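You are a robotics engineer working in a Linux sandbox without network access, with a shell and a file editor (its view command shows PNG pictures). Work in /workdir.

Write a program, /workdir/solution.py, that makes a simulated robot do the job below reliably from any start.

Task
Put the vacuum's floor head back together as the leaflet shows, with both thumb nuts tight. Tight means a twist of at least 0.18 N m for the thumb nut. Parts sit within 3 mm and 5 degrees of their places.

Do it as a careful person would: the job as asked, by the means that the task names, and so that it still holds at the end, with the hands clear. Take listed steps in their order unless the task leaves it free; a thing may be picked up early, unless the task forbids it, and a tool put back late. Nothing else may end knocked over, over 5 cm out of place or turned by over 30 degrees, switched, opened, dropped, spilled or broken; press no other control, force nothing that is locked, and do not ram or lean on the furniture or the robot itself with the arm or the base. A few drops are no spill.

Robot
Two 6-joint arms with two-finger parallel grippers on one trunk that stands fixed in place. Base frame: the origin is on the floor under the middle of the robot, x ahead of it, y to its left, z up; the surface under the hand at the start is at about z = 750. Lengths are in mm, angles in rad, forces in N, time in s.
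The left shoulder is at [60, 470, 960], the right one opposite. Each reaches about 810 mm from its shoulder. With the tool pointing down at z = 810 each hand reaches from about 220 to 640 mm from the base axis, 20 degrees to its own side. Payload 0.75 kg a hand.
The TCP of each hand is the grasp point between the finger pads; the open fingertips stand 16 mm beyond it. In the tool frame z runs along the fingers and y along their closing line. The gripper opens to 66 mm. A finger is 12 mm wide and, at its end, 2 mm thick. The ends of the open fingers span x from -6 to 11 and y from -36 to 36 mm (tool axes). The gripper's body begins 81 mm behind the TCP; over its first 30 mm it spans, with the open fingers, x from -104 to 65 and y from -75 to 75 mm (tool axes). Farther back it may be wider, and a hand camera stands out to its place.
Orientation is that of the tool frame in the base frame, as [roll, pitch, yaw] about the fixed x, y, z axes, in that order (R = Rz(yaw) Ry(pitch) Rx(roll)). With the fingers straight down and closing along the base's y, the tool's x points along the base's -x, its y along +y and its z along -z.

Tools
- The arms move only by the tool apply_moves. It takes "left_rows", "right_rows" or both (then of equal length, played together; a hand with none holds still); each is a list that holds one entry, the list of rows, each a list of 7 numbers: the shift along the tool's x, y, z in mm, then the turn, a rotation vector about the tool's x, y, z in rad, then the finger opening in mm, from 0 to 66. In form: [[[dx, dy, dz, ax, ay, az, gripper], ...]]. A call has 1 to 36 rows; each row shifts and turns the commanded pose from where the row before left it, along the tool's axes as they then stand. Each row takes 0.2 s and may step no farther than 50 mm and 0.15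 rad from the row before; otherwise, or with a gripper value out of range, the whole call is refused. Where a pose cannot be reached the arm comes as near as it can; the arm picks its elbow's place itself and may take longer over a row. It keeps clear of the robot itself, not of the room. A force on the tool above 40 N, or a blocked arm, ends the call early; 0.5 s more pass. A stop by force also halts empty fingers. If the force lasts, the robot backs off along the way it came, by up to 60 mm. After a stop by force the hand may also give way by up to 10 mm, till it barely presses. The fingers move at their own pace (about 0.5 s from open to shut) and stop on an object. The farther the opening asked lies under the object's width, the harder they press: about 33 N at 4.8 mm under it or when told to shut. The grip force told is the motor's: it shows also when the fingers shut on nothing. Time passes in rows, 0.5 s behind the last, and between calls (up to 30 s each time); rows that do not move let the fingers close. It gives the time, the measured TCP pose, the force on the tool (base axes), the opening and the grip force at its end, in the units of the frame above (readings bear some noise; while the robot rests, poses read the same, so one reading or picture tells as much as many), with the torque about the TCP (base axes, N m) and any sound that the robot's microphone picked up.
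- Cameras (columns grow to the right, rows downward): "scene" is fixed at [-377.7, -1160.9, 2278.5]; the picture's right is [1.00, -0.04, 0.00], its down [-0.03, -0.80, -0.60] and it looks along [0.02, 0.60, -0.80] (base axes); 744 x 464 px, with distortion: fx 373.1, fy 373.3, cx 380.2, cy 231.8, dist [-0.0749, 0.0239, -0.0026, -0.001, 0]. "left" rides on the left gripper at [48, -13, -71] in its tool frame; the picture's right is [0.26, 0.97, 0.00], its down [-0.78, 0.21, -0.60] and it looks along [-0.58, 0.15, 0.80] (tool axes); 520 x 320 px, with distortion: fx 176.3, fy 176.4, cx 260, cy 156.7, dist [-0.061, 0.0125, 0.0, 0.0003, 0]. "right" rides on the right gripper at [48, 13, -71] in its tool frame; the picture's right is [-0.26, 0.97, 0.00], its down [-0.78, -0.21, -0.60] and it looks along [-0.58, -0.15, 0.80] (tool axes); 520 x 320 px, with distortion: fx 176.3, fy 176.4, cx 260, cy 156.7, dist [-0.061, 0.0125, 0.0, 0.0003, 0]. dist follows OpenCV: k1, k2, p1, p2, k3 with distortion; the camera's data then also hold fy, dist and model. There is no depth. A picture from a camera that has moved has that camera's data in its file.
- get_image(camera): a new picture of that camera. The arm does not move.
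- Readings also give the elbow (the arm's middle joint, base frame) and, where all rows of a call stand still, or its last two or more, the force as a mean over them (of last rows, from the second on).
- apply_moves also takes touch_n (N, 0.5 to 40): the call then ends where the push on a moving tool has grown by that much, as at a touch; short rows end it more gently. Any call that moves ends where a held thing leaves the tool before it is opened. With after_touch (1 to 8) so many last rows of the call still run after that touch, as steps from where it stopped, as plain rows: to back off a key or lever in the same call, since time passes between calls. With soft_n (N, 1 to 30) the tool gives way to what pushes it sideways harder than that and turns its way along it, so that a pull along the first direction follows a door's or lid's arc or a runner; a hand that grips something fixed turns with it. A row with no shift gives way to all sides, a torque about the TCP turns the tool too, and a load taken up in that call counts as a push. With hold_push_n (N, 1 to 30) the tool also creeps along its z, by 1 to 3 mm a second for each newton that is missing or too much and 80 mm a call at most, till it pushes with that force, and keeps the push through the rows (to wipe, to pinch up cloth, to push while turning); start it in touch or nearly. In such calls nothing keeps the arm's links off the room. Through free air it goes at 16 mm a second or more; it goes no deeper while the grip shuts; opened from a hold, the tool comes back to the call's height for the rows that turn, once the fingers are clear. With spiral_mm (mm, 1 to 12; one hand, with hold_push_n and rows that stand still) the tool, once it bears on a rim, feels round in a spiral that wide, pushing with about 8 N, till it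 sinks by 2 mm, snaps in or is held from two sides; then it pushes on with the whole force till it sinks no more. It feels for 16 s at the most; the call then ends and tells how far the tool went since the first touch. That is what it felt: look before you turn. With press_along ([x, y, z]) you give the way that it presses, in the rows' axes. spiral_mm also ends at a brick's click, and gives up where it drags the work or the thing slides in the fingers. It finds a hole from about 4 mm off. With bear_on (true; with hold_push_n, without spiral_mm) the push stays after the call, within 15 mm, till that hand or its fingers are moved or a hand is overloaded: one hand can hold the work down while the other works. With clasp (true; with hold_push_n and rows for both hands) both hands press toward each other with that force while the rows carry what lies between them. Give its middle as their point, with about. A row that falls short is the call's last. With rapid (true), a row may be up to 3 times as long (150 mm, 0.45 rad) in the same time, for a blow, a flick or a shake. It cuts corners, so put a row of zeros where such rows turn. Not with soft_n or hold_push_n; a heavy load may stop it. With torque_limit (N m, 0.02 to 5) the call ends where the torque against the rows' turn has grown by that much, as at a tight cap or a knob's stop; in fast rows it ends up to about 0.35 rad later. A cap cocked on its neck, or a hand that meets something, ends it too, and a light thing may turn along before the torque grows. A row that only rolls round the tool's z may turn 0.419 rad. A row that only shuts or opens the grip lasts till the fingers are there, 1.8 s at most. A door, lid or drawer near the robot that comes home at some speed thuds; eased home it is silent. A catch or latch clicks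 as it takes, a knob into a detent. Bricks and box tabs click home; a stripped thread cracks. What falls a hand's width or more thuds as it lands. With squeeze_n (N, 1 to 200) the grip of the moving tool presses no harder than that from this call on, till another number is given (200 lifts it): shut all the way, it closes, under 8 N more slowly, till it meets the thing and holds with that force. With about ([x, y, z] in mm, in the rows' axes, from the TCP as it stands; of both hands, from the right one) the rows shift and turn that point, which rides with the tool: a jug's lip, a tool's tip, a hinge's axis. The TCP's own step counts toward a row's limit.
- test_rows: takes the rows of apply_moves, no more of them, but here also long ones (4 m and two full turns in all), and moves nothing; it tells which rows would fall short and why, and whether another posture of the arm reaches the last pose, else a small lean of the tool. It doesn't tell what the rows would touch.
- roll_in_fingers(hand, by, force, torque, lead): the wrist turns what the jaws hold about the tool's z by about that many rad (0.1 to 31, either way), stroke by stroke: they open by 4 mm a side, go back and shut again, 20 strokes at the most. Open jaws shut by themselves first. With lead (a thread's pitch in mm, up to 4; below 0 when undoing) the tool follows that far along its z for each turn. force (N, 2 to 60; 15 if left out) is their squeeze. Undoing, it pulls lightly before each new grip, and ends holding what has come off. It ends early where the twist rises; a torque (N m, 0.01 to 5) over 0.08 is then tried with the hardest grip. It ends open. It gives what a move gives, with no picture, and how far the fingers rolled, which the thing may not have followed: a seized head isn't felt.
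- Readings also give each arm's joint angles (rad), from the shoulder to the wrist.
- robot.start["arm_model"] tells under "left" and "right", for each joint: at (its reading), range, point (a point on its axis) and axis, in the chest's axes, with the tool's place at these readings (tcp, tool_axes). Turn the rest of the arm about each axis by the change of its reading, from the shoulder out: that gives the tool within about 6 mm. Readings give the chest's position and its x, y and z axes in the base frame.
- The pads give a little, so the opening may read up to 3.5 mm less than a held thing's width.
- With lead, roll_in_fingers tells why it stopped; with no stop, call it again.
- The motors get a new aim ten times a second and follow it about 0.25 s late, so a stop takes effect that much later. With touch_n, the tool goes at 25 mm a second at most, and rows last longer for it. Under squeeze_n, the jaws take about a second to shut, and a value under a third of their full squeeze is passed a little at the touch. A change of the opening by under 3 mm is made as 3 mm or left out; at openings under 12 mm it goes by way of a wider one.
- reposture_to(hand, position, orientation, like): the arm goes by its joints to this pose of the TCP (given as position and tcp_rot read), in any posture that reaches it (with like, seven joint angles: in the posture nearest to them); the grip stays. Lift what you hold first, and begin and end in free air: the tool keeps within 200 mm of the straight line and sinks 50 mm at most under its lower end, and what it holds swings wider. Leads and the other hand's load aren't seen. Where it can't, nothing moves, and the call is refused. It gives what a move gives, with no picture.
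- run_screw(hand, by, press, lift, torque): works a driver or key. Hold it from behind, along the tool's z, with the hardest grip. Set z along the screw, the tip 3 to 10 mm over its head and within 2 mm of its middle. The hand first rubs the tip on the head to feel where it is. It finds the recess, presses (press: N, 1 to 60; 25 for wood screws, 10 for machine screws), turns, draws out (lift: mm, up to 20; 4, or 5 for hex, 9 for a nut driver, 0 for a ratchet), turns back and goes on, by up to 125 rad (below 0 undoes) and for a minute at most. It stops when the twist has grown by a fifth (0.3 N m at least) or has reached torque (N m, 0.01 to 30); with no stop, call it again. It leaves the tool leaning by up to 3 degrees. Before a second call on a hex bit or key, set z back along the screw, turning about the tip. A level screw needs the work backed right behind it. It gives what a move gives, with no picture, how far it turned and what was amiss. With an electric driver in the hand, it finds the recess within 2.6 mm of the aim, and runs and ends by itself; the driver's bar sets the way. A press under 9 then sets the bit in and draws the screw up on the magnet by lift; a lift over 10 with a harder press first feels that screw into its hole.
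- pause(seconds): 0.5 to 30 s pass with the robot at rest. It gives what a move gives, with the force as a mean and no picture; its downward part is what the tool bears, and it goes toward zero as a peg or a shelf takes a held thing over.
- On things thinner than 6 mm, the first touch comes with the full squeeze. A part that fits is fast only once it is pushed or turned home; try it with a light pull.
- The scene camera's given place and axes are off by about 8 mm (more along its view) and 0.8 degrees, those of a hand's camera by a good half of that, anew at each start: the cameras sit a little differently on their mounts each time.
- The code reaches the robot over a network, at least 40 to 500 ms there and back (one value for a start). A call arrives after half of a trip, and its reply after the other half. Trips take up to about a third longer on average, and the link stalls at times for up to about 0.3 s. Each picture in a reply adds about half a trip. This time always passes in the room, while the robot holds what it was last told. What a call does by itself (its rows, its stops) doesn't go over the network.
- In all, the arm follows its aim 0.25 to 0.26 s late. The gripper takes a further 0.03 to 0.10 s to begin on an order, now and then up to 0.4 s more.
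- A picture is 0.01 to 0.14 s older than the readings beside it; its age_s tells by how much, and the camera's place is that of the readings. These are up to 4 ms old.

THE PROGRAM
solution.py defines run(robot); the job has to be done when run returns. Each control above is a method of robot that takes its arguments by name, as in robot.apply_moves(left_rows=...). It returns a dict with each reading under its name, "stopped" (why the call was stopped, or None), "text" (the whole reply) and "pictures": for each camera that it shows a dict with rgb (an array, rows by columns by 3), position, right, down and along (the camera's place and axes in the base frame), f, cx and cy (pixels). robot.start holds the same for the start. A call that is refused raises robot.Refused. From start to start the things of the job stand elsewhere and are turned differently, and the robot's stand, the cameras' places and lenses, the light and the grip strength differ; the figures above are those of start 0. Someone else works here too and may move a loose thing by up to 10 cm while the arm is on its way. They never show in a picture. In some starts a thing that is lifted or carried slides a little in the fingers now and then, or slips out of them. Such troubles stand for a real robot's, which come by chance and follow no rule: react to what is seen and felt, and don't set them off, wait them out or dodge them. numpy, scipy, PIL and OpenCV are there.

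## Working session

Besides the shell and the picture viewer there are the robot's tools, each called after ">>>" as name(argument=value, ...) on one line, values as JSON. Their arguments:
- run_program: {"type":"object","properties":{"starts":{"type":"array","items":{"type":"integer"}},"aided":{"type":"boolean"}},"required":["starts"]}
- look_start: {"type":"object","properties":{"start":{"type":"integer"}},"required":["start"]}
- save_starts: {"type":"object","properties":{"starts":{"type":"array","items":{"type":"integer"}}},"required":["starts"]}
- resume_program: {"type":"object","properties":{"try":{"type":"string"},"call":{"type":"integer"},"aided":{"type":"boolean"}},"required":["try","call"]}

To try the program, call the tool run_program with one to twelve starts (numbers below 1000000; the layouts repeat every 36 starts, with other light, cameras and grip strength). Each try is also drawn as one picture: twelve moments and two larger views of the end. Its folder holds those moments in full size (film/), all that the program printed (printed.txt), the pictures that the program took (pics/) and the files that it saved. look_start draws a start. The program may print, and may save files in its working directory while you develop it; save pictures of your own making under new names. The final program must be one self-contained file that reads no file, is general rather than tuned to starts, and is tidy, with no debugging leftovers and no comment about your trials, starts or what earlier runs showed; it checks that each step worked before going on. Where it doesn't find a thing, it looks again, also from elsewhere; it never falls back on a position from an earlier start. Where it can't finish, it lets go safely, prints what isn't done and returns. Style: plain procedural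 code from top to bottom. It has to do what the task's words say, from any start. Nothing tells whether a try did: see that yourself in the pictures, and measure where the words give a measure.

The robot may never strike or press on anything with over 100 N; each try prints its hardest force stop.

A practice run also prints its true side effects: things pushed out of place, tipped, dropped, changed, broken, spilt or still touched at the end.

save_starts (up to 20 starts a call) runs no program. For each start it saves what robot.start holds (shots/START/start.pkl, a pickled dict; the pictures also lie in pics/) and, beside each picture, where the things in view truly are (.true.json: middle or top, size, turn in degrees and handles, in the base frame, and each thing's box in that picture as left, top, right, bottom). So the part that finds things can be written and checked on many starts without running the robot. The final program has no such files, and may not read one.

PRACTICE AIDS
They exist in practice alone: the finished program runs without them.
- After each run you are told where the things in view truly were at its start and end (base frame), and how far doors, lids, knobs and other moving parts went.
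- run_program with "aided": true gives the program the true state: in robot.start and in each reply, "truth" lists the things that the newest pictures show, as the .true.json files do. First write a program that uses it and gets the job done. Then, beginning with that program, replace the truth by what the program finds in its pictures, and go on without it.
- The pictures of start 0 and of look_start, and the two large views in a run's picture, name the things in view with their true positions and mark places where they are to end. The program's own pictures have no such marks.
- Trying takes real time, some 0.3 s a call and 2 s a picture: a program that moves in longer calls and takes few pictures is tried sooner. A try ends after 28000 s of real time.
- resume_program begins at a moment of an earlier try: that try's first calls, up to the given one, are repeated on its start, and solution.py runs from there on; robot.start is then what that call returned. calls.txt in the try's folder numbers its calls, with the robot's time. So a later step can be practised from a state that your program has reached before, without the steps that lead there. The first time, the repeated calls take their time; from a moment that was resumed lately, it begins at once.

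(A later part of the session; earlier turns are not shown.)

View /workdir/pics/a.png

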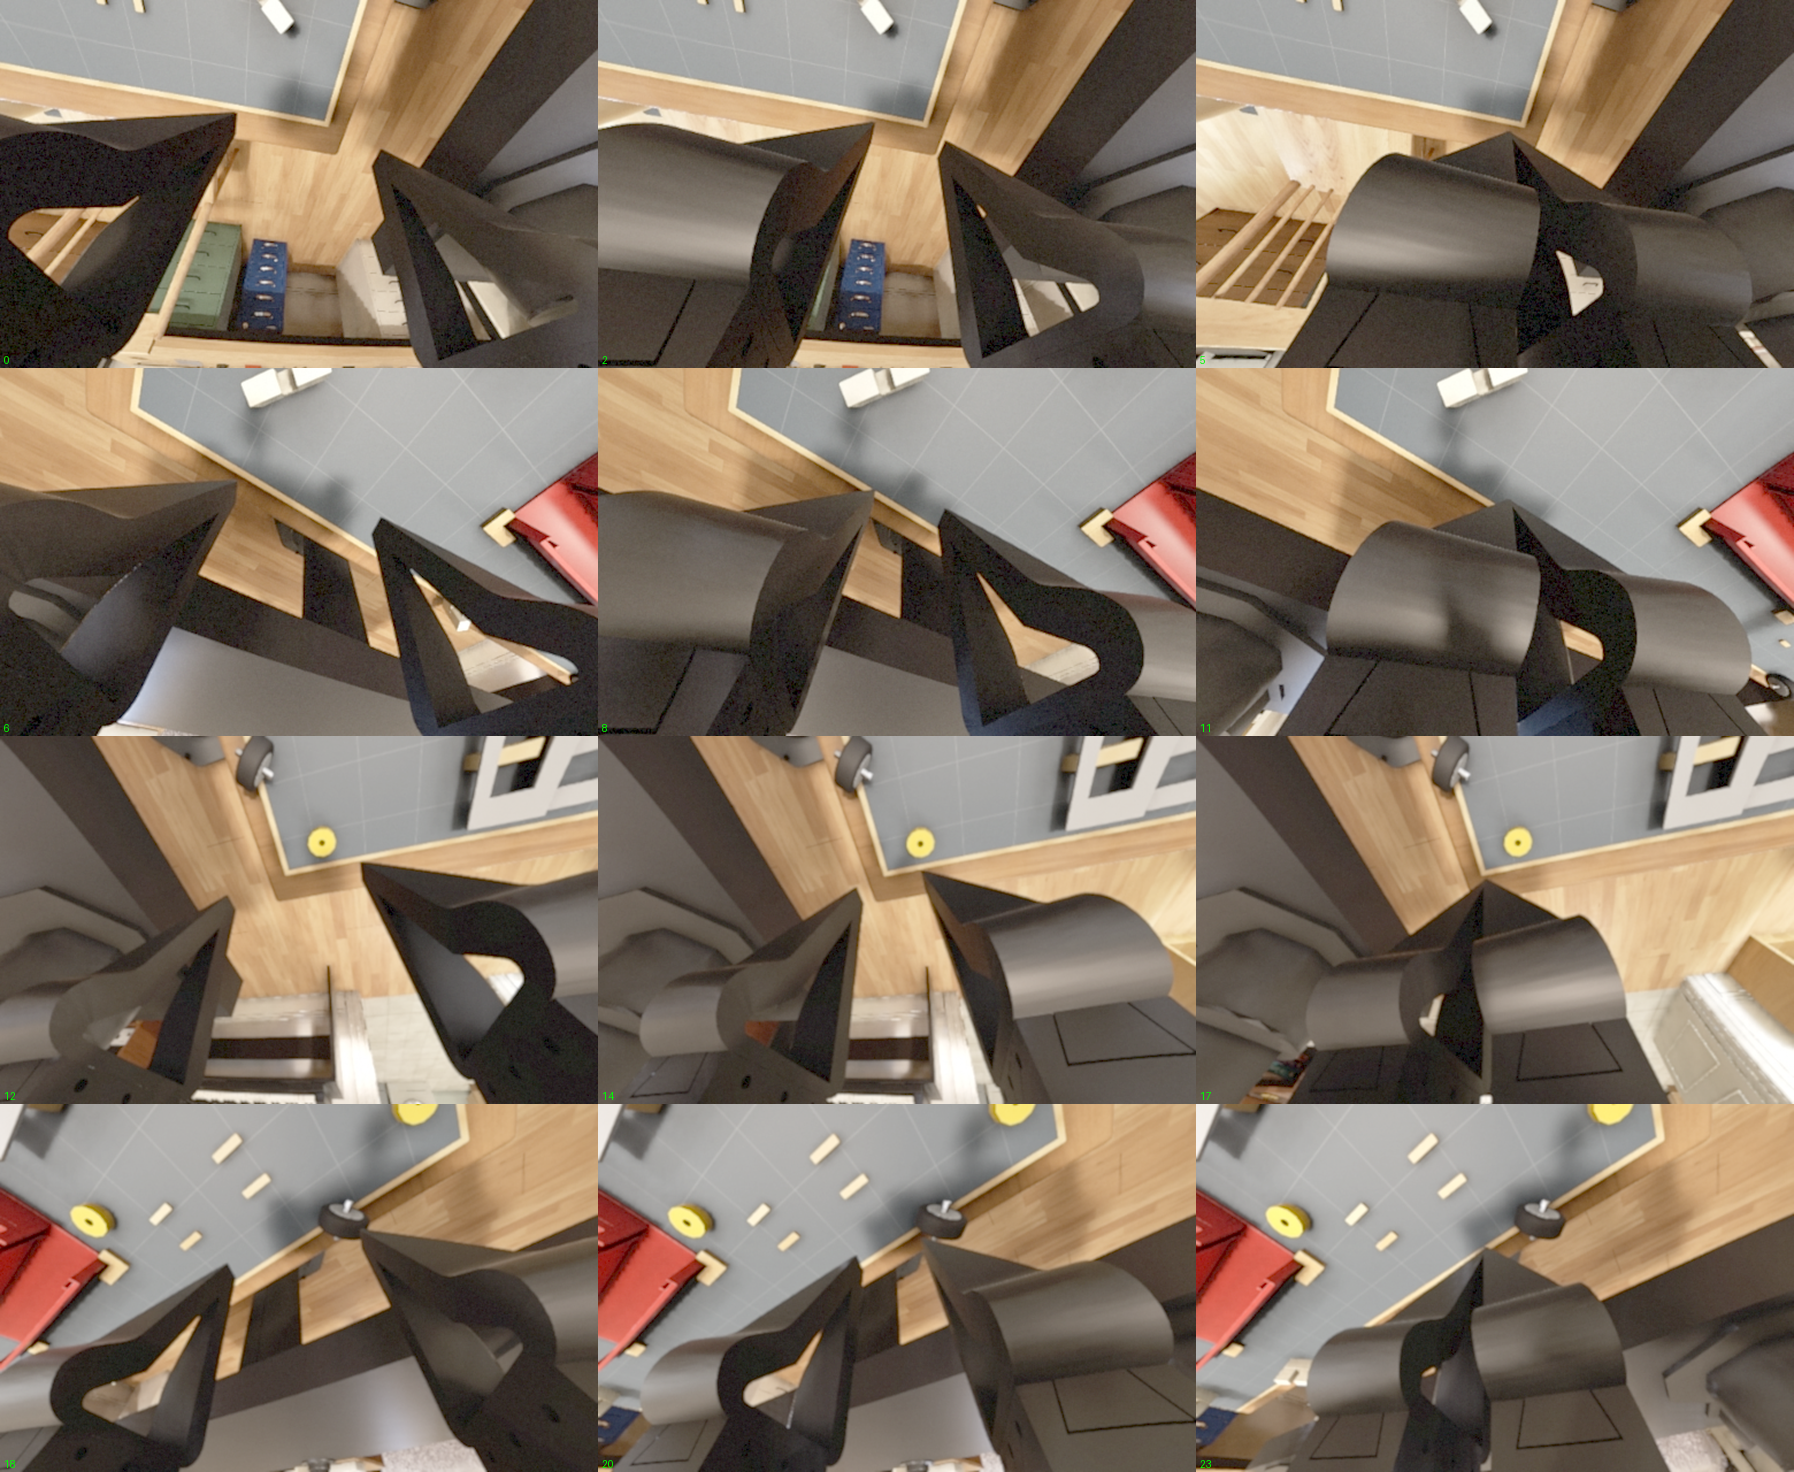

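```bash
cd /workdir && ls && cat base.py && cat grid0.py
```

```text
base.py
c008.pkl
c008b.pkl
cal0.py
dev.py
e1.py
grid0.py
m1.py
m2.py
m3.py
mdl0.py
mont.py
pics
runs
shots
solution.py
start0
tab.py
import numpy as np, cv2, pickle
from scipy.spatial.transform import Rotation as Rot
np.set_printoptions(precision=2, suppress=True, linewidth=200)
LOG=[]
class S: pass
def pose(r,h):
    return np.array(r[h+'_position'],float), Rot.from_euler('xyz',r[h+'_tcp_rot']).as_matrix()
DOWN=np.diag([-1.,1,-1])
def rz(a): c,s=np.cos(a),np.sin(a); return np.array([[c,-s,0],[s,c,0],[0,0,1.]])
def ry(a): c,s=np.cos(a),np.sin(a); return np.array([[c,0,s],[0,1.,0],[-s,0,c]])
def rx(a): c,s=np.cos(a),np.sin(a); return np.array([[1.,0,0],[0,c,-s],[0,s,c]])
def Rz(a): return rz(np.radians(a))
def Ry(a): return ry(np.radians(a))
def Rx(a): return rx(np.radians(a))
SH={'left':np.array([60,470,960.]),'right':np.array([60,-470,960.])}
TT=np.array([[0,0,1.],[0,1,0],[-1,0,0]])
L1=np.hypot(300,59.55);A1=np.arctan2(59.55,300);L2=300.;L3=199.75
def fk(h,q,full=False):
    R0=rz(q[0]); E=SH[h]+R0@ry(q[1])@np.array([59.55,0,300]); Rf=R0@ry(q[1]+q[2]-np.pi/2)
    W=E+Rf[:,0]*L2; R5=Rf@rx(q[3]); R=R5@ry(q[4])@rx(q[5])@TT; p=W+L3*R[:,2]
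    if full:
        ax=[np.array([0,0,1.]),R0[:,1],R0[:,1],Rf[:,0],R5[:,1],R[:,2]]; pts=[SH[h],SH[h],E,W,W,W]
        return p,R,ax,pts
    return p,R
def jac(h,q):
    p,R,ax,pts=fk(h,q,True)
    return np.array([np.r_[np.cross(a,p-o),a] for a,o in zip(ax,pts)]).T
def ik(h,p,R):
    d=p-L3*R[:,2]-SH[h]; D=np.linalg.norm(d); r=np.hypot(d[0],d[1])
    if D>L1+L2-.01: return None
    q0=np.arctan2(d[1],d[0]); a=np.arctan2(r,d[2])-np.arccos((L1*L1+D*D-L2*L2)/(2*L1*D)); q1=a-A1
    q2=np.pi-np.arccos((L1*L1+L2*L2-D*D)/(2*L1*L2))+A1
    M=(rz(q0)@ry(q1+q2-np.pi/2)).T@R@TT.T
    return np.array([q0,q1,q2,np.arctan2(M[1,0],-M[2,0]),np.arccos(np.clip(M[0,0],-1,1)),np.arctan2(M[0,1],M[0,2])])
def qread(r,h):
    s=1 if h=='right' else -1; a=r[h+'_joint angles']
    return np.array([s*a[0],a[1],a[3],s*a[4],a[5],s*a[6]])
def qlike(h,q):
    s=1 if h=='right' else -1
    return [float(v) for v in (s*q[0],q[1],0,q[2],s*q[3],q[4],s*q[5])]
def row(P0,P1,g):
    return [float(v) for v in (*(P0[1].T@(P1[0]-P0[0])),*Rot.from_matrix(P0[1].T@P1[1]).as_rotvec(),g)]
def extra(r):
    return ' | '.join(l for l in r['text'].split('\n') if not l.startswith(('left_','right_','chest','clock')) and 'joints allow' not in l)
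def init(robot):
    S.robot=robot; S.last=robot.start; S.grip={'left':66,'right':66}
    S.qc={h:ik(h,*pose(robot.start,h)) for h in SH}
def send(h,qs,g=None,**kw):
    if g is not None: S.grip[h]=g
    P=[fk(h,q) for q in [S.qc[h]]+list(qs)]
    rows=[row(a,b,S.grip[h]) for a,b in zip(P,P[1:])]
    while rows:
        r=S.robot.apply_moves(**{h+'_rows':[rows[:36]]},**kw); rows=rows[36:]
        if extra(r) or r['stopped']: print('!!',extra(r),r['stopped'])
    S.qc[h]=qs[-1]; S.last=r; LOG.append(('mv',h,r,S.qc[h].copy())); return r
def goq(h,q,g=None,**kw):
    q0=S.qc[h]; n=1
    while True:
        qs=[q0+(q-q0)*i/n for i in range(n+1)]; P=[fk(h,x) for x in qs]
        rs=np.array([row(a,b,0) for a,b in zip(P,P[1:])])
        if np.linalg.norm(rs[:,:3],axis=1).max()<40 and np.linalg.norm(rs[:,3:6],axis=1).max()<.14: break
        n+=1
    return send(h,qs[1:],g,**kw)
def go(h,p,R,g=None,**kw):
    q=ik(h,np.array(p,float),R)
    if q is None or q[1]>1.2 or abs(q[5])>3.03: print('unreachable',h,p,q); return None
    return goq(h,q,g,**kw)
def snap(cam,tag=''):
    r=S.robot.get_image(camera=cam)
    LOG.append((tag,cam,r,S.last)); return r
def save(name='log.pkl'):
    pickle.dump(LOG,open(name,'wb'))
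from dev import *
from scipy.spatial import cKDTree
from scipy.ndimage import map_coordinates
def rays(p,uv):
    K=np.array([[p['f'],0,p['cx']],[0,p['fy'],p['cy']],[0,0,1.]])
    xy=cv2.undistortPointsIter(np.asarray(uv,float).reshape(-1,1,2),K,np.array(p['dist'],float),None,None,(3,20,1e-6)).reshape(-1,2)
    return np.c_[xy,np.ones(len(xy))]
def samp(img,uv):
    uv=np.asarray(uv,np.float32); sh=uv.shape[:-1]; f=uv.reshape(-1,2); n=len(f); m=-n%256
    f=np.r_[f,np.zeros((m,2),np.float32)].reshape(-1,256,2)
    o=cv2.remap(img,f[...,0],f[...,1],cv2.INTER_LINEAR,borderMode=cv2.BORDER_REPLICATE)
    return o.reshape(-1,*img.shape[2:])[:n].reshape(*sh,*img.shape[2:])
def grid_marks(p):
    rgb=cv2.GaussianBlur(p['rgb'].astype(np.float32),(0,0),1.1)
    g=np.log(rgb.mean(2)+20)
    gx=cv2.Sobel(g,-1,1,0,ksize=1)/2; gy=cv2.Sobel(g,-1,0,1,ksize=1)/2
    a=cv2.Sobel(g,-1,2,0,ksize=1); b=cv2.Sobel(g,-1,0,2,ksize=1); c=cv2.Sobel(g,-1,1,1,ksize=3)/4
    lam=-(a+b)/2+np.sqrt(((a-b)/2)**2+c*c); th=np.arctan2(2*c,a-b)/2+np.pi/2
    nx,ny=np.cos(th),np.sin(th); t=(gx*nx+gy*ny)/np.maximum(lam,1e-6)
    ok=(lam>.003)&(np.abs(t)<.6)&(rgb[...,2]>.8*rgb[...,0])&(rgb.mean(2)>18)
    ok[:3]=ok[-3:]=False; ok[:,:3]=ok[:,-3:]=False
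    v,u=np.nonzero(ok); n=np.c_[nx[ok],ny[ok]]; P=np.c_[u,v]+t[ok][:,None]*n
    s1,s2,s0=samp(g,P+4*n),samp(g,P-4*n),samp(g,P)
    ok=(np.abs(s1-s2)<.15)&(s0-(s1+s2)/2<.45)&(s0-(s1+s2)/2>.01)
    P=P[ok]; n=n[ok]
    d,j=cKDTree(P).query(P,24,distance_upper_bound=8); j=np.minimum(j,len(P)-1)
    D=P[j]-P[:,None]; w=np.isfinite(d)&(np.abs((n[j]*n[:,None]).sum(2))>.9)&(np.abs((D*n[:,None]).sum(2))<1+.25*np.minimum(d,8))
    cnt=w.sum(1); M=(D*w[...,None]).sum(1)/cnt[:,None]; D=(D-M[:,None])*w[...,None]
    ev,vec=np.linalg.eigh(np.einsum('nki,nkj->nij',D,D)/cnt[:,None,None])
    ok=(cnt>=10)&(ev[:,0]<.12)&(ev[:,1]>10)
    P=P[ok]; T=vec[ok][:,:,1]
    r=rays(p,P); m=np.cross(r,rays(p,P+T)); m/=np.linalg.norm(m,axis=1)[:,None]
    return P,r,m
def grid_fit(p,C,org,ZM=759.,verbose=False):
    P,r,m=grid_marks(p); c0,R=C
    d=r@R.T; keep=d[:,2]<-.35*np.linalg.norm(d,axis=1); P,r,m=P[keep],r[keep],m[keep]
    for s in (.12,.08,.05,.04,.03,.03,.02,.02):
        M=m@R.T; ax=(np.abs(M[:,1])<np.abs(M[:,0])).astype(int); e=np.eye(3)[ax]; res=(M*e).sum(1)
        J=np.cross(M,e); w=1/(1+(res/s)**2)**2
        dw=-np.linalg.solve((J.T*w)@J+np.eye(3)*.3,(J.T*w)@res); R=Rot.from_rotvec(dw).as_matrix()@R
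    good=np.abs(res)<.06; P,r,m,ax=P[good],r[good],m[good],ax[good]; k=1-ax
    d=r@R.T; u=-d[np.arange(len(d)),k]/d[:,2]; w=1/(1+u*u)
    hs=(c0[2]-ZM)+np.arange(-25,25,.5)
    Z=np.array([(np.exp(2j*np.pi*hs[:,None]*u[k==a]/50)*w[k==a]).sum(1) for a in (0,1)])
    i=np.argmax(np.abs(Z).sum(0)); c=np.array([0,0,ZM+hs[i]])
    for a in (0,1): c[a]=c0[a]+(org[a]-np.angle(Z[a,i])*50/2/np.pi-c0[a]+25)%50-25
    for s in (4,3,2,1.5,1,.7,.5,.5,.5):
        d=r@R.T; X=c+d*((ZM-c[2])/d[:,2])[:,None]; I=np.arange(len(d))
        off=(X[I,k]-org[k]+25)%50-25; L=X.copy(); L[I,k]-=off
        N=np.cross(L-c,np.eye(3)[ax]); nn=np.linalg.norm((N@R)[:,:2],axis=1)/p['f']
        res=(N*d).sum(1)/nn; J=np.c_[np.cross(d,np.eye(3)[ax]),np.cross(d,N)]/nn[:,None]
        w=1/(1+(res/s)**2)**2; H=(J.T*w)@J
        dx=-np.linalg.solve(H+np.diag([.01]*3+[100]*3),(J.T*w)@res); c=c+dx[:3]; R=Rot.from_rotvec(dx[3:]).as_matrix()@R
    inl=np.abs(res)<.8
    cov=np.linalg.inv(H+np.diag([.01]*3+[100]*3))
    return (c,R),dict(P=P,inl=inl,rms=np.sqrt(np.mean(res[inl]**2)),cov=cov,X=X,k=k,res=res)
if __name__=='__main__':
    import time
    D=load('008_start0'); out=[]
    for i,d in enumerate(D):
        p=d['pic']; C=cam_of(p); t=time.time(); C2,I=grid_fit(p,C,np.array([485+10.,0]))
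        print(i,d['hand'],C[0].round(),C2[0]-C[0],np.degrees(Rot.from_matrix(C2[1]@C[1].T).as_rotvec()),I['inl'].sum(),len(I['inl']),round(I['rms'],2),np.sqrt(np.diag(I['cov']))[:3],round(time.time()-t,2))
        out.append(C2)
    pickle.dump(out,open('c008.pkl','wb'))
```

```bash
cd /workdir && cat dev.py && cat mdl0.py && cat m1.py && cat m2.py && cat m3.py && cat cal0.py
```

```text
from base import *
from PIL import Image, ImageDraw
def load(run):
    L=pickle.load(open(f'runs/{run}/log.pkl','rb'))
    return [dict(tag=t,hand=c,pic=r['pictures'][c],rd=l,truth=r.get('truth')) for t,c,r,l in L if t!='mv']
def gam(a,g=0.6): return (255*(a/255.)**g).astype(np.uint8)
def montage(ims,out,sc=1.5,nc=2,labels=None):
    w,h=int(ims[0].shape[1]*sc),int(ims[0].shape[0]*sc)
    W=Image.new('RGB',(w*nc,h*((len(ims)+nc-1)//nc))); d=ImageDraw.Draw(W)
    for i,m in enumerate(ims):
        W.paste(Image.fromarray(m).resize((w,h),Image.LANCZOS),((i%nc)*w,(i//nc)*h))
        if labels is not None: d.text(((i%nc)*w+4,(i//nc+1)*h-14),str(labels[i]),fill=(0,255,0))
    W.save(out)
def cam_of(p):
    R=np.array([p['right'],p['down'],p['along']]).T; U,_,V=np.linalg.svd(R)
    return np.array(p['position'],float),U@V
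def proj(p,C,X):
    Y=(X-C[0])@C[1]; z=np.maximum(Y[...,2],1e-3); x=Y[...,0]/z; y=Y[...,1]/z; r2=np.minimum(x*x+y*y,5); k=p['dist']
    f=1+k[0]*r2+k[1]*r2*r2
    return np.stack([p['cx']+p['f']*(x*f+2*k[2]*x*y+k[3]*(r2+2*x*x)),p['cy']+p['fy']*(y*f+k[2]*(r2+2*y*y)+2*k[3]*x*y)],-1)
def rect(p,C,z,x0,x1,y0,y1,res=.5,img=None):
    xs=np.arange(x1,x0,-res); ys=np.arange(y1,y0,-res)
    X=np.stack([*np.meshgrid(xs,ys,indexing='ij'),np.full((len(xs),len(ys)),z)],-1)
    uv=proj(p,C,X).astype(np.float32)
    return cv2.remap(p['rgb'] if img is None else img,uv[...,0],uv[...,1],cv2.INTER_CUBIC)
def ticks(im,x0,x1,y0,y1,res,step=50,col=(0,255,0),full=False):
    im=im.copy()
    for x in np.arange(np.ceil(x0/step)*step,x1,step):
        v=int(round((x1-x)/res)); cv2.putText(im,str(int(x)),(0,v),0,.35,col)
        for y in np.arange(np.ceil(y0/step)*step,y1,step):
            u=int(round((y1-y)/res)); cv2.drawMarker(im,(u,v),col,cv2.MARKER_CROSS,4,1)
    for y in np.arange(np.ceil(y0/step)*step,y1,step):
        u=int(round((y1-y)/res)); cv2.putText(im,str(int(y)),(u,10),0,.35,col)
    return im
def ridge(rgb,s=1.1):
    g=np.log(cv2.GaussianBlur(rgb.astype(np.float32).mean(2),(0,0),s)+8)
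    a=cv2.Sobel(g,-1,2,0,ksize=1); b=cv2.Sobel(g,-1,0,2,ksize=1); c=cv2.Sobel(g,-1,1,1,ksize=3)/4
    return -(a+b)/2+np.sqrt(((a-b)/2)**2+c*c)
from grid0 import *
def prism(poly,z0,z1,axes=(0,1,2),smooth=False):
    poly=np.array(poly,float); n=len(poly); A=np.eye(3)[list(axes)]
    lo=np.c_[poly,np.full(n,z0)]@A; hi=np.c_[poly,np.full(n,z1)]@A
    d=np.roll(poly,-1,0)-poly; N=np.c_[d[:,1],-d[:,0],np.zeros(n)]@A; N/=np.linalg.norm(N,axis=1)[:,None]
    planes=np.r_[np.c_[N,(N*lo).sum(1)],[[*-A[2],-z0],[*A[2],z1]]]
    E=[]
    for i in range(n):
        j=(i+1)%n
        E+=[(lo[i],lo[j],N[i],-A[2],0),(hi[i],hi[j],N[i],A[2],0),(lo[i],hi[i],N[i-1],N[i],smooth)]
    return planes,E
def box(x0,x1,y0,y1,z0,z1):
    x0,x1=sorted((x0,x1)); y0,y1=sorted((y0,y1))
    return prism([(x0,y0),(x1,y0),(x1,y1),(x0,y1)],z0,z1)
def cyl(a,b,r,z0,z1,axes=(0,1,2),n=24):
    t=np.arange(n)*2*np.pi/n
    return prism(np.c_[a+r*np.cos(t),b+r*np.sin(t)],z0,z1,axes,True)
def inside(solids,X):
    return np.any([(X@p[:,:3].T<p[:,3]).all(1) for p,_ in solids],0)
def make(solids,step=2.,like=None):
    E=[e for _,ee in solids for e in ee]
    cnt=like['cnt'] if like else [max(1,int(np.linalg.norm(e[1]-e[0])/step)) for e in E]
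    I=np.repeat(np.arange(len(E)),cnt); t=np.concatenate([(np.arange(c)+.5)/c for c in cnt])[:,None]
    a,b,n1,n2,sm=[np.array([e[k] for e in E])[I] for k in range(5)]
    X=a+t*(b-a); T=(b-a)/np.linalg.norm(b-a,axis=1)[:,None]
    if like: keep=like['keep']; cc=like['cc']
    else:
        occ=[inside(solids,X+.15*(s*n1+u*n2)) for s,u in ((1,1),(1,-1),(-1,1))]; k=np.sum(occ,0)
        keep=(k==0)|((k==2)&(sm==0)); cc=(k==2)
    return dict(solids=solids,X=X[keep],T=T[keep],n1=n1[keep],n2=n2[keep],sm=sm[keep]>0,concave=cc[keep],cnt=cnt,keep=keep,cc=cc)
def hidden(M,eye,X,skip=.4):
    d=eye-X; d/=np.linalg.norm(d,axis=1)[:,None]; hid=np.zeros(len(X),bool)
    for p,_ in M['solids']:
        den=d@p[:,:3].T; den[np.abs(den)<1e-9]=1e-9; t=(p[:,3]-.05-X@p[:,:3].T)/den
        hid|=np.maximum(np.where(den<0,t,-1e9).max(1),skip)<np.where(den>0,t,1e9).min(1)
    return hid
def visible(M,eye):
    v=eye-M['X']; f1=(v*M['n1']).sum(1)>0; f2=(v*M['n2']).sum(1)>0
    ok=np.where(M['sm'],f1!=f2,f1|f2|M['concave']); i=np.nonzero(ok)[0]
    return i[~hidden(M,eye,M['X'][i])]
def prep(p):
    if 'sq' not in p:
        p['sq']=cv2.GaussianBlur(p['rgb'].astype(np.float32),(0,0),.6)
    return p['sq']
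def measure(p,uv,nrm,rng,thr=2.5):
    s=np.arange(-rng-1,rng+1.01,.5); tg=nrm[:,::-1]*[1,-1]
    prof=sum(samp(prep(p),(uv+k*tg)[:,None]+s[None,:,None]*nrm[:,None]) for k in (-1.2,0,1.2))/3
    g=np.linalg.norm(prof[:,2:]-prof[:,:-2],axis=2); s=s[1:-1]
    pk=(g[:,1:-1]>=g[:,2:])&(g[:,1:-1]>g[:,:-2])&(g[:,1:-1]>thr)
    sc=pk*np.sqrt(g[:,1:-1])*np.exp(-.5*(s[1:-1]/(rng*.6))**2); j=sc.argmax(1)+1; I=np.arange(len(uv))
    a,b,c=g[I,j-1],g[I,j],g[I,j+1]
    return s[j]+.25*(a-c)/np.minimum(a-2*b+c,-1e-6),np.where(sc.max(1)>0,b,0)
def control(p,C,M,T,mask=None):
    eye=(C[0]-T[0])@T[1]; i=visible(M,eye); X=M['X'][i]@T[1].T+T[0]
    uv=proj(p,C,X); tg=proj(p,C,X+M['T'][i]@T[1].T*.5)-uv; L=np.linalg.norm(tg,axis=1)
    ok=(uv[:,0]>4)&(uv[:,0]<515)&(uv[:,1]>4)&(uv[:,1]<315)&(((X-C[0])@C[1])[:,2]>20)&(L>.15)
    if mask is not None: ok&=samp(mask,uv)<1
    tg=tg[ok]/L[ok,None]
    return i[ok],uv[ok],tg[:,::-1]*[1,-1]
def overlay(p,C,items,sc=3,mask=None,g=.7):
    im=cv2.resize(gam(p['rgb'],g),None,fx=sc,fy=sc,interpolation=cv2.INTER_CUBIC)
    for M,T in items:
        for u in control(p,C,M,T,mask)[1]: cv2.circle(im,tuple(((u+.5)*sc-.5).round().astype(int).tolist()),1 if sc>2.5 else 0,(0,255,255),-1)
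    return im
def fmask(D,h):
    a=np.percentile([d['pic']['rgb'].max(2) for d in D if d['hand']==h],75,axis=0)
    return cv2.dilate(((a<75)*255).astype(np.uint8),np.ones((9,9)))
def fitdims(build,par,views,T,masks,rngs=(5,4,3,2,2,1.5),free=None,pose=(0,1,5)):
    par=dict(par); keys=free if free is not None else list(par)
    for rng in rngs:
        M=make(build(par)); dM=[(make(build({**par,k:par[k]+.01}),like=M)['X']-M['X'])*100 for k in keys]; JJ=[];rr=[];ww=[]
        for d,C in views:
            p=d['pic']; i,uv,n=control(p,C,M,T,masks[d['hand']])
            if len(i)==0: continue
            off,st=measure(p,uv,n,rng); X=M['X'][i]@T[1].T+T[0]
            G=np.stack([((proj(p,C,X+e*.1)-uv)*n).sum(1)*10 for e in np.eye(3)],1)
            Jp=np.c_[G,np.cross(X-T[0],G)/100][:,list(pose)]
            JJ.append(np.c_[np.array([(dm[i]@T[1].T*G).sum(1) for dm in dM]).T.reshape(len(i),-1),Jp]); rr.append(off); ww.append(np.minimum(st/15,1)/(1+(off/(rng*.4))**2)**2)
        J=np.vstack(JJ); r=np.concatenate(rr); w=np.concatenate(ww); H=(J.T*w)@J+np.eye(J.shape[1])*2
        dx=np.linalg.solve(H,(J.T*w)@r)
        for k,v in zip(keys,dx): par[k]+=v
        e=np.zeros(6); e[list(pose)]=dx[len(keys):]; T=(T[0]+e[:3],Rot.from_rotvec(e[3:]/100).as_matrix()@T[1])
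    print({k:round(float(v),2) for k,v in par.items()},T[0],np.degrees(Rot.from_matrix(T[1]).as_rotvec()),'rms',np.sqrt((w*r*r).sum()/w.sum()).round(2))
    return par,T
D=load('008_start0'); CC=[(c-[490-0,0,759]+[0,0,0]-[5,0,0],R) for c,R in pickle.load(open('c008.pkl','rb'))]
MASK={h:fmask(D,h) for h in SH}
from mdl0 import *
def housing(p):
    g=lambda k:p[k]
    s=[box(p['xn'],p['xf'],-p['hy'],p['hy'],0,p['zf']),box(p['xn'],p['w1'],-p['hy'],p['hy'],p['zf'],p['zw']),box(p['w2'],p['w3'],-p['hy'],p['hy'],p['zf'],p['zw']),
       box(p['w3'],p['xf'],-p['ni'],p['ni'],p['zf'],p['zd'])]
    for k in (1,-1):
        for a,b in ((p['r0'],p['r1']),(p['r2'],p['hy'])):
            s+=[box(p['w1'],p['w1']+p['rd'],k*a,k*b,p['zf'],p['zr']),box(p['w2']-p['rd'],p['w2'],k*a,k*b,p['zf'],p['zr'])]
        s+=[box(p['w3'],p['xf'],k*p['no'],k*p['hy'],p['zf'],p['zd']),box(p['w3'],p['p0'],k*p['pi'],k*p['po'],p['zf'],p['zd']),box(p['p1'],p['xf'],k*p['pi'],k*p['po'],p['zf'],p['zd'])]
        for a,b in ((p['ni'],p['pi']),(p['po'],p['no'])):
            s+=[box(p['w3'],p['n0'],k*a,k*b,p['zf'],p['zd']),box(p['n1'],p['xf'],k*a,k*b,p['zf'],p['zd']),box(p['n0'],p['n1'],k*a,k*b,p['zf'],p['zn'])]
        s+=[cyl(p['sx'],k*p['sy'],p['sr'],p['zd'],p['zs'],n=12)]
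    return s
par=dict(xn=-93,xf=27,hy=125,zf=4,w1=-89,zw=40,w2=-41,w3=-37,zd=29,r0=107,r1=110,r2=122.5,rd=4,zr=40,ni=83,no=117,pi=91,po=109,p0=-25,p1=19,n0=-6,n1=0,zn=23,sx=-3,sy=50,sr=3,zs=45)
if __name__=='__main__':
    V=[(d,C) for d,C in zip(D,CC) if d['tag']=='housing']
    T=(np.zeros(3),np.eye(3)); M=make(housing(par))
    montage([overlay(D[i]['pic'],CC[i],[(M,T)],3)[:600] for i in (2,6,31,34)],'pics/a.png',.6,2)
from m1 import *
V=[(d,C) for d,C in zip(D,CC) if d['tag']=='housing' or d['tag']=='nut']
par.update(xn=-90,xf=30,w1=-86,w2=-38,w3=-34,zw=40,rd=4,zd=30,r0=107,r1=110,r2=123,ni=80.5,no=116,pi=89,po=107,p0=-24,p1=20,n0=-5.5,n1=1.5,sx=-2,sy=52,sr=3,zs=45); par.pop('zr')
def h2(p): return housing({**p,'zr':p['zw']})
T=(np.zeros(3),np.eye(3))
par,T=fitdims(h2,par,V,T,MASK,rngs=(2,2,1.5,1.5),pose=(1,5))
# plate
def plate(p):
    s=[]; z0=p['zu']-4
    s+=[box(p['xn'],p['a0'],-p['hy'],p['hy'],p['zb'],p['zu']),box(p['a1'],p['xs'],-p['hy'],p['hy'],p['zb'],p['zu']),box(p['xs']-3,p['xs'],-p['hy'],p['hy'],p['z0'],p['zb'])]
    s+=[box(p['xs'],p['xf'],-p['si'],p['si'],p['z0'],p['zl']),box(p['xs'],p['rx'],-p['ry'],p['ry'],p['zl'],p['zr'])]
    for k in (1,-1):
        s+=[box(p['a0'],p['a1'],k*p['b0'],k*p['b1'],p['zb'],p['zu']),box(p['a0'],p['a1'],k*p['b2'],k*p['hy'],p['zb'],p['zu'])]
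        s+=[box(p['xs'],p['xf'],k*p['so'],k*p['hy'],p['z0'],p['zl']),box(p['xs'],p['s0'],k*p['si'],k*p['so'],p['z0'],p['zl']),box(p['s1'],p['xf'],k*p['si'],k*p['so'],p['z0'],p['zl'])]
        s+=[cyl(p['hx'],k*p['hh'],p['hr'],p['zl'],p['zl']+.2,n=12)]
    return s
pp=dict(xn=-60,xf=60,hy=125,zu=23,zb=19,z0=8,zl=12,a0=-48,a1=-16,xs=-1,b0=33,b1=39,b2=102,si=88,so=108,s0=6,s1=50,ry=15,rx=60,zr=22,hx=28,hh=52,hr=3.5)
V=[(d,C) for d,C in zip(D,CC) if d['tag']=='plate' and d is not D[15]]
T=(np.array([45,-295,0.]),np.eye(3))
pp,T=fitdims(plate,pp,V,T,MASK,rngs=(5,4,3,3,2,2,1.5,1.5),pose=(1,5))
M=make(plate(pp),1.5)
montage([overlay(D[i]['pic'],CC[i],[(M,T)],3)[:570,150:1350] for i in (15,16,17,18,20,19)],'pics/a.png',.75,2)
from mdl0 import *
def block(p):
    s=[box(-p['t'],p['t'],-p['l'],p['l'],0,p['zn'])]
    for k in (1,-1): s+=[box(-p['t'],p['t'],k*p['n'],k*p['l'],p['zn'],p['h'])]
    return s
def wheel(p): return [cyl(0,p['r'],p['r'],-p['t'],p['t'],(1,2,0)),cyl(0,p['r'],p['a'],-p['l'],p['l'],(1,2,0),12),cyl(0,p['r'],p['hr'],-p['t']-.3,p['t']+.3,(1,2,0))]
def nut(p): return [cyl(0,0,p['r'],0,p['h']),cyl(0,0,p['b'],p['h'],p['h']+.2,n=12)]
def roller(p): return [cyl(0,p['z'],p['r'],-p['t'],p['t'],(1,2,0)),cyl(0,p['z'],p['a'],-p['l'],p['l'],(1,2,0),12)]
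ims=[]
def show(M,T,idx,half=45):
    for i in idx:
        c=proj(D[i]['pic'],CC[i],T[0]+[0,0,18]).round().astype(int); im=overlay(D[i]['pic'],CC[i],[(M,T)],5,g=.55)
        im=np.pad(im,((500,500),(500,500),(0,0))); ims.append(im[500+(c[1]-half)*5:500+(c[1]+half)*5,500+(c[0]-half)*5:500+(c[0]+half)*5])
for b,p,T,idx in [(block,dict(t=6,l=23.5,zn=20,n=5,h=36),(np.array([371-485,345,0.]),Rz(52)),[39,40,41,42]),
   (wheel,dict(r=20,t=7,a=2.5,l=16,hr=13),(np.array([303-485,-333,0.]),Rz(-46)),[25,26,27,28]),
   (nut,dict(r=13,h=12,b=3),(np.array([422-485,-162,0.]),Rz(0)),[21,22,4,5]),
   (roller,dict(z=15.5,r=14,t=106,a=4,l=120),(np.array([575-485,250,0.]),Rz(-178)),[44,45,46,47])]:
    p,T=fitdims(b,p,[(D[i],CC[i]) for i in idx],T,MASK,rngs=(4,3,3,2,2,1.5,1.5),pose=(0,1,5))
    M=make(b(p),2)
    if b is roller:
        show(M,T,[45]); ims.append(overlay(D[46]['pic'],CC[46],[(M,T)],3)[:450,600:1050]); ims.append(overlay(D[46]['pic'],CC[46],[(M,T)],3)[:450,1000:1450]); ims.append(overlay(D[44]['pic'],CC[44],[(M,T)],3)[:450,500:950])
    else: show(M,T,idx)
montage(ims,'pics/a.png',.9,4)
from grid0 import *
from scipy.optimize import least_squares
D=load('008_start0'); CC=pickle.load(open('c008.pkl','rb'))
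def grav(h,q):
    p,R,ax,pts=fk(h,q,True); E,W=pts[2],pts[3]
    ms=[(.8,(pts[1]+E)/2,1),(.7,(E+W)/2,2),(1.0,W+R[:,2]*70,4)]
    return np.array([sum(np.cross(c-pts[j],[0,0,-9.81e-3*m])@ax[j] for m,c,l in ms if j<=l) for j in range(6)])
for h in SH:
    idx=[i for i,d in enumerate(D) if d['hand']==h and i!=15]
    Q=[ik(h,*pose(D[i]['rd'],h)) for i in idx]
    Tm=[]
    for i in idx:
        p,R=pose(D[i]['rd'],h); c,Rc=cam_of(D[i]['pic']); Tm.append(np.r_[R.T@(c-p),Rot.from_matrix(R.T@Rc).as_rotvec()])
    Tm=np.array(Tm); print(h,Tm.mean(0).round(4).tolist(),Tm.std(0)); t=Tm.mean(0)
    G=[grav(h,q) for q in Q]
    def res(x,flex):
        o=[]
        for i,q,g in zip(idx,Q,G):
            p,R=fk(h,q+x[:6]/1000+flex*x[14:20]*g/1000)
            c=p+R@(t[:3]+x[6:9])+[x[12],x[13],0]; Rc=R@Rot.from_rotvec(x[9:12]/1000).as_matrix()@Rot.from_rotvec(t[3:]).as_matrix()
            o.append(np.r_[CC[i][0]-c,np.degrees(Rot.from_matrix(CC[i][1]@Rc.T).as_rotvec())*3])
        return np.r_[np.ravel(o),x/np.r_[[50]*6,[4]*3,[8]*3,20,20,[20]*6]*.4]
    for flex in (0,1):
        s=least_squares(res,np.zeros(20),args=(flex,)); r=s.fun[:-20].reshape(-1,6); r[:,3:]/=3
        print(s.x[:6],s.x[6:9],s.x[9:12],s.x[12:14],s.x[14:],'rms',r.std(0))
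    print(r[:14])
```

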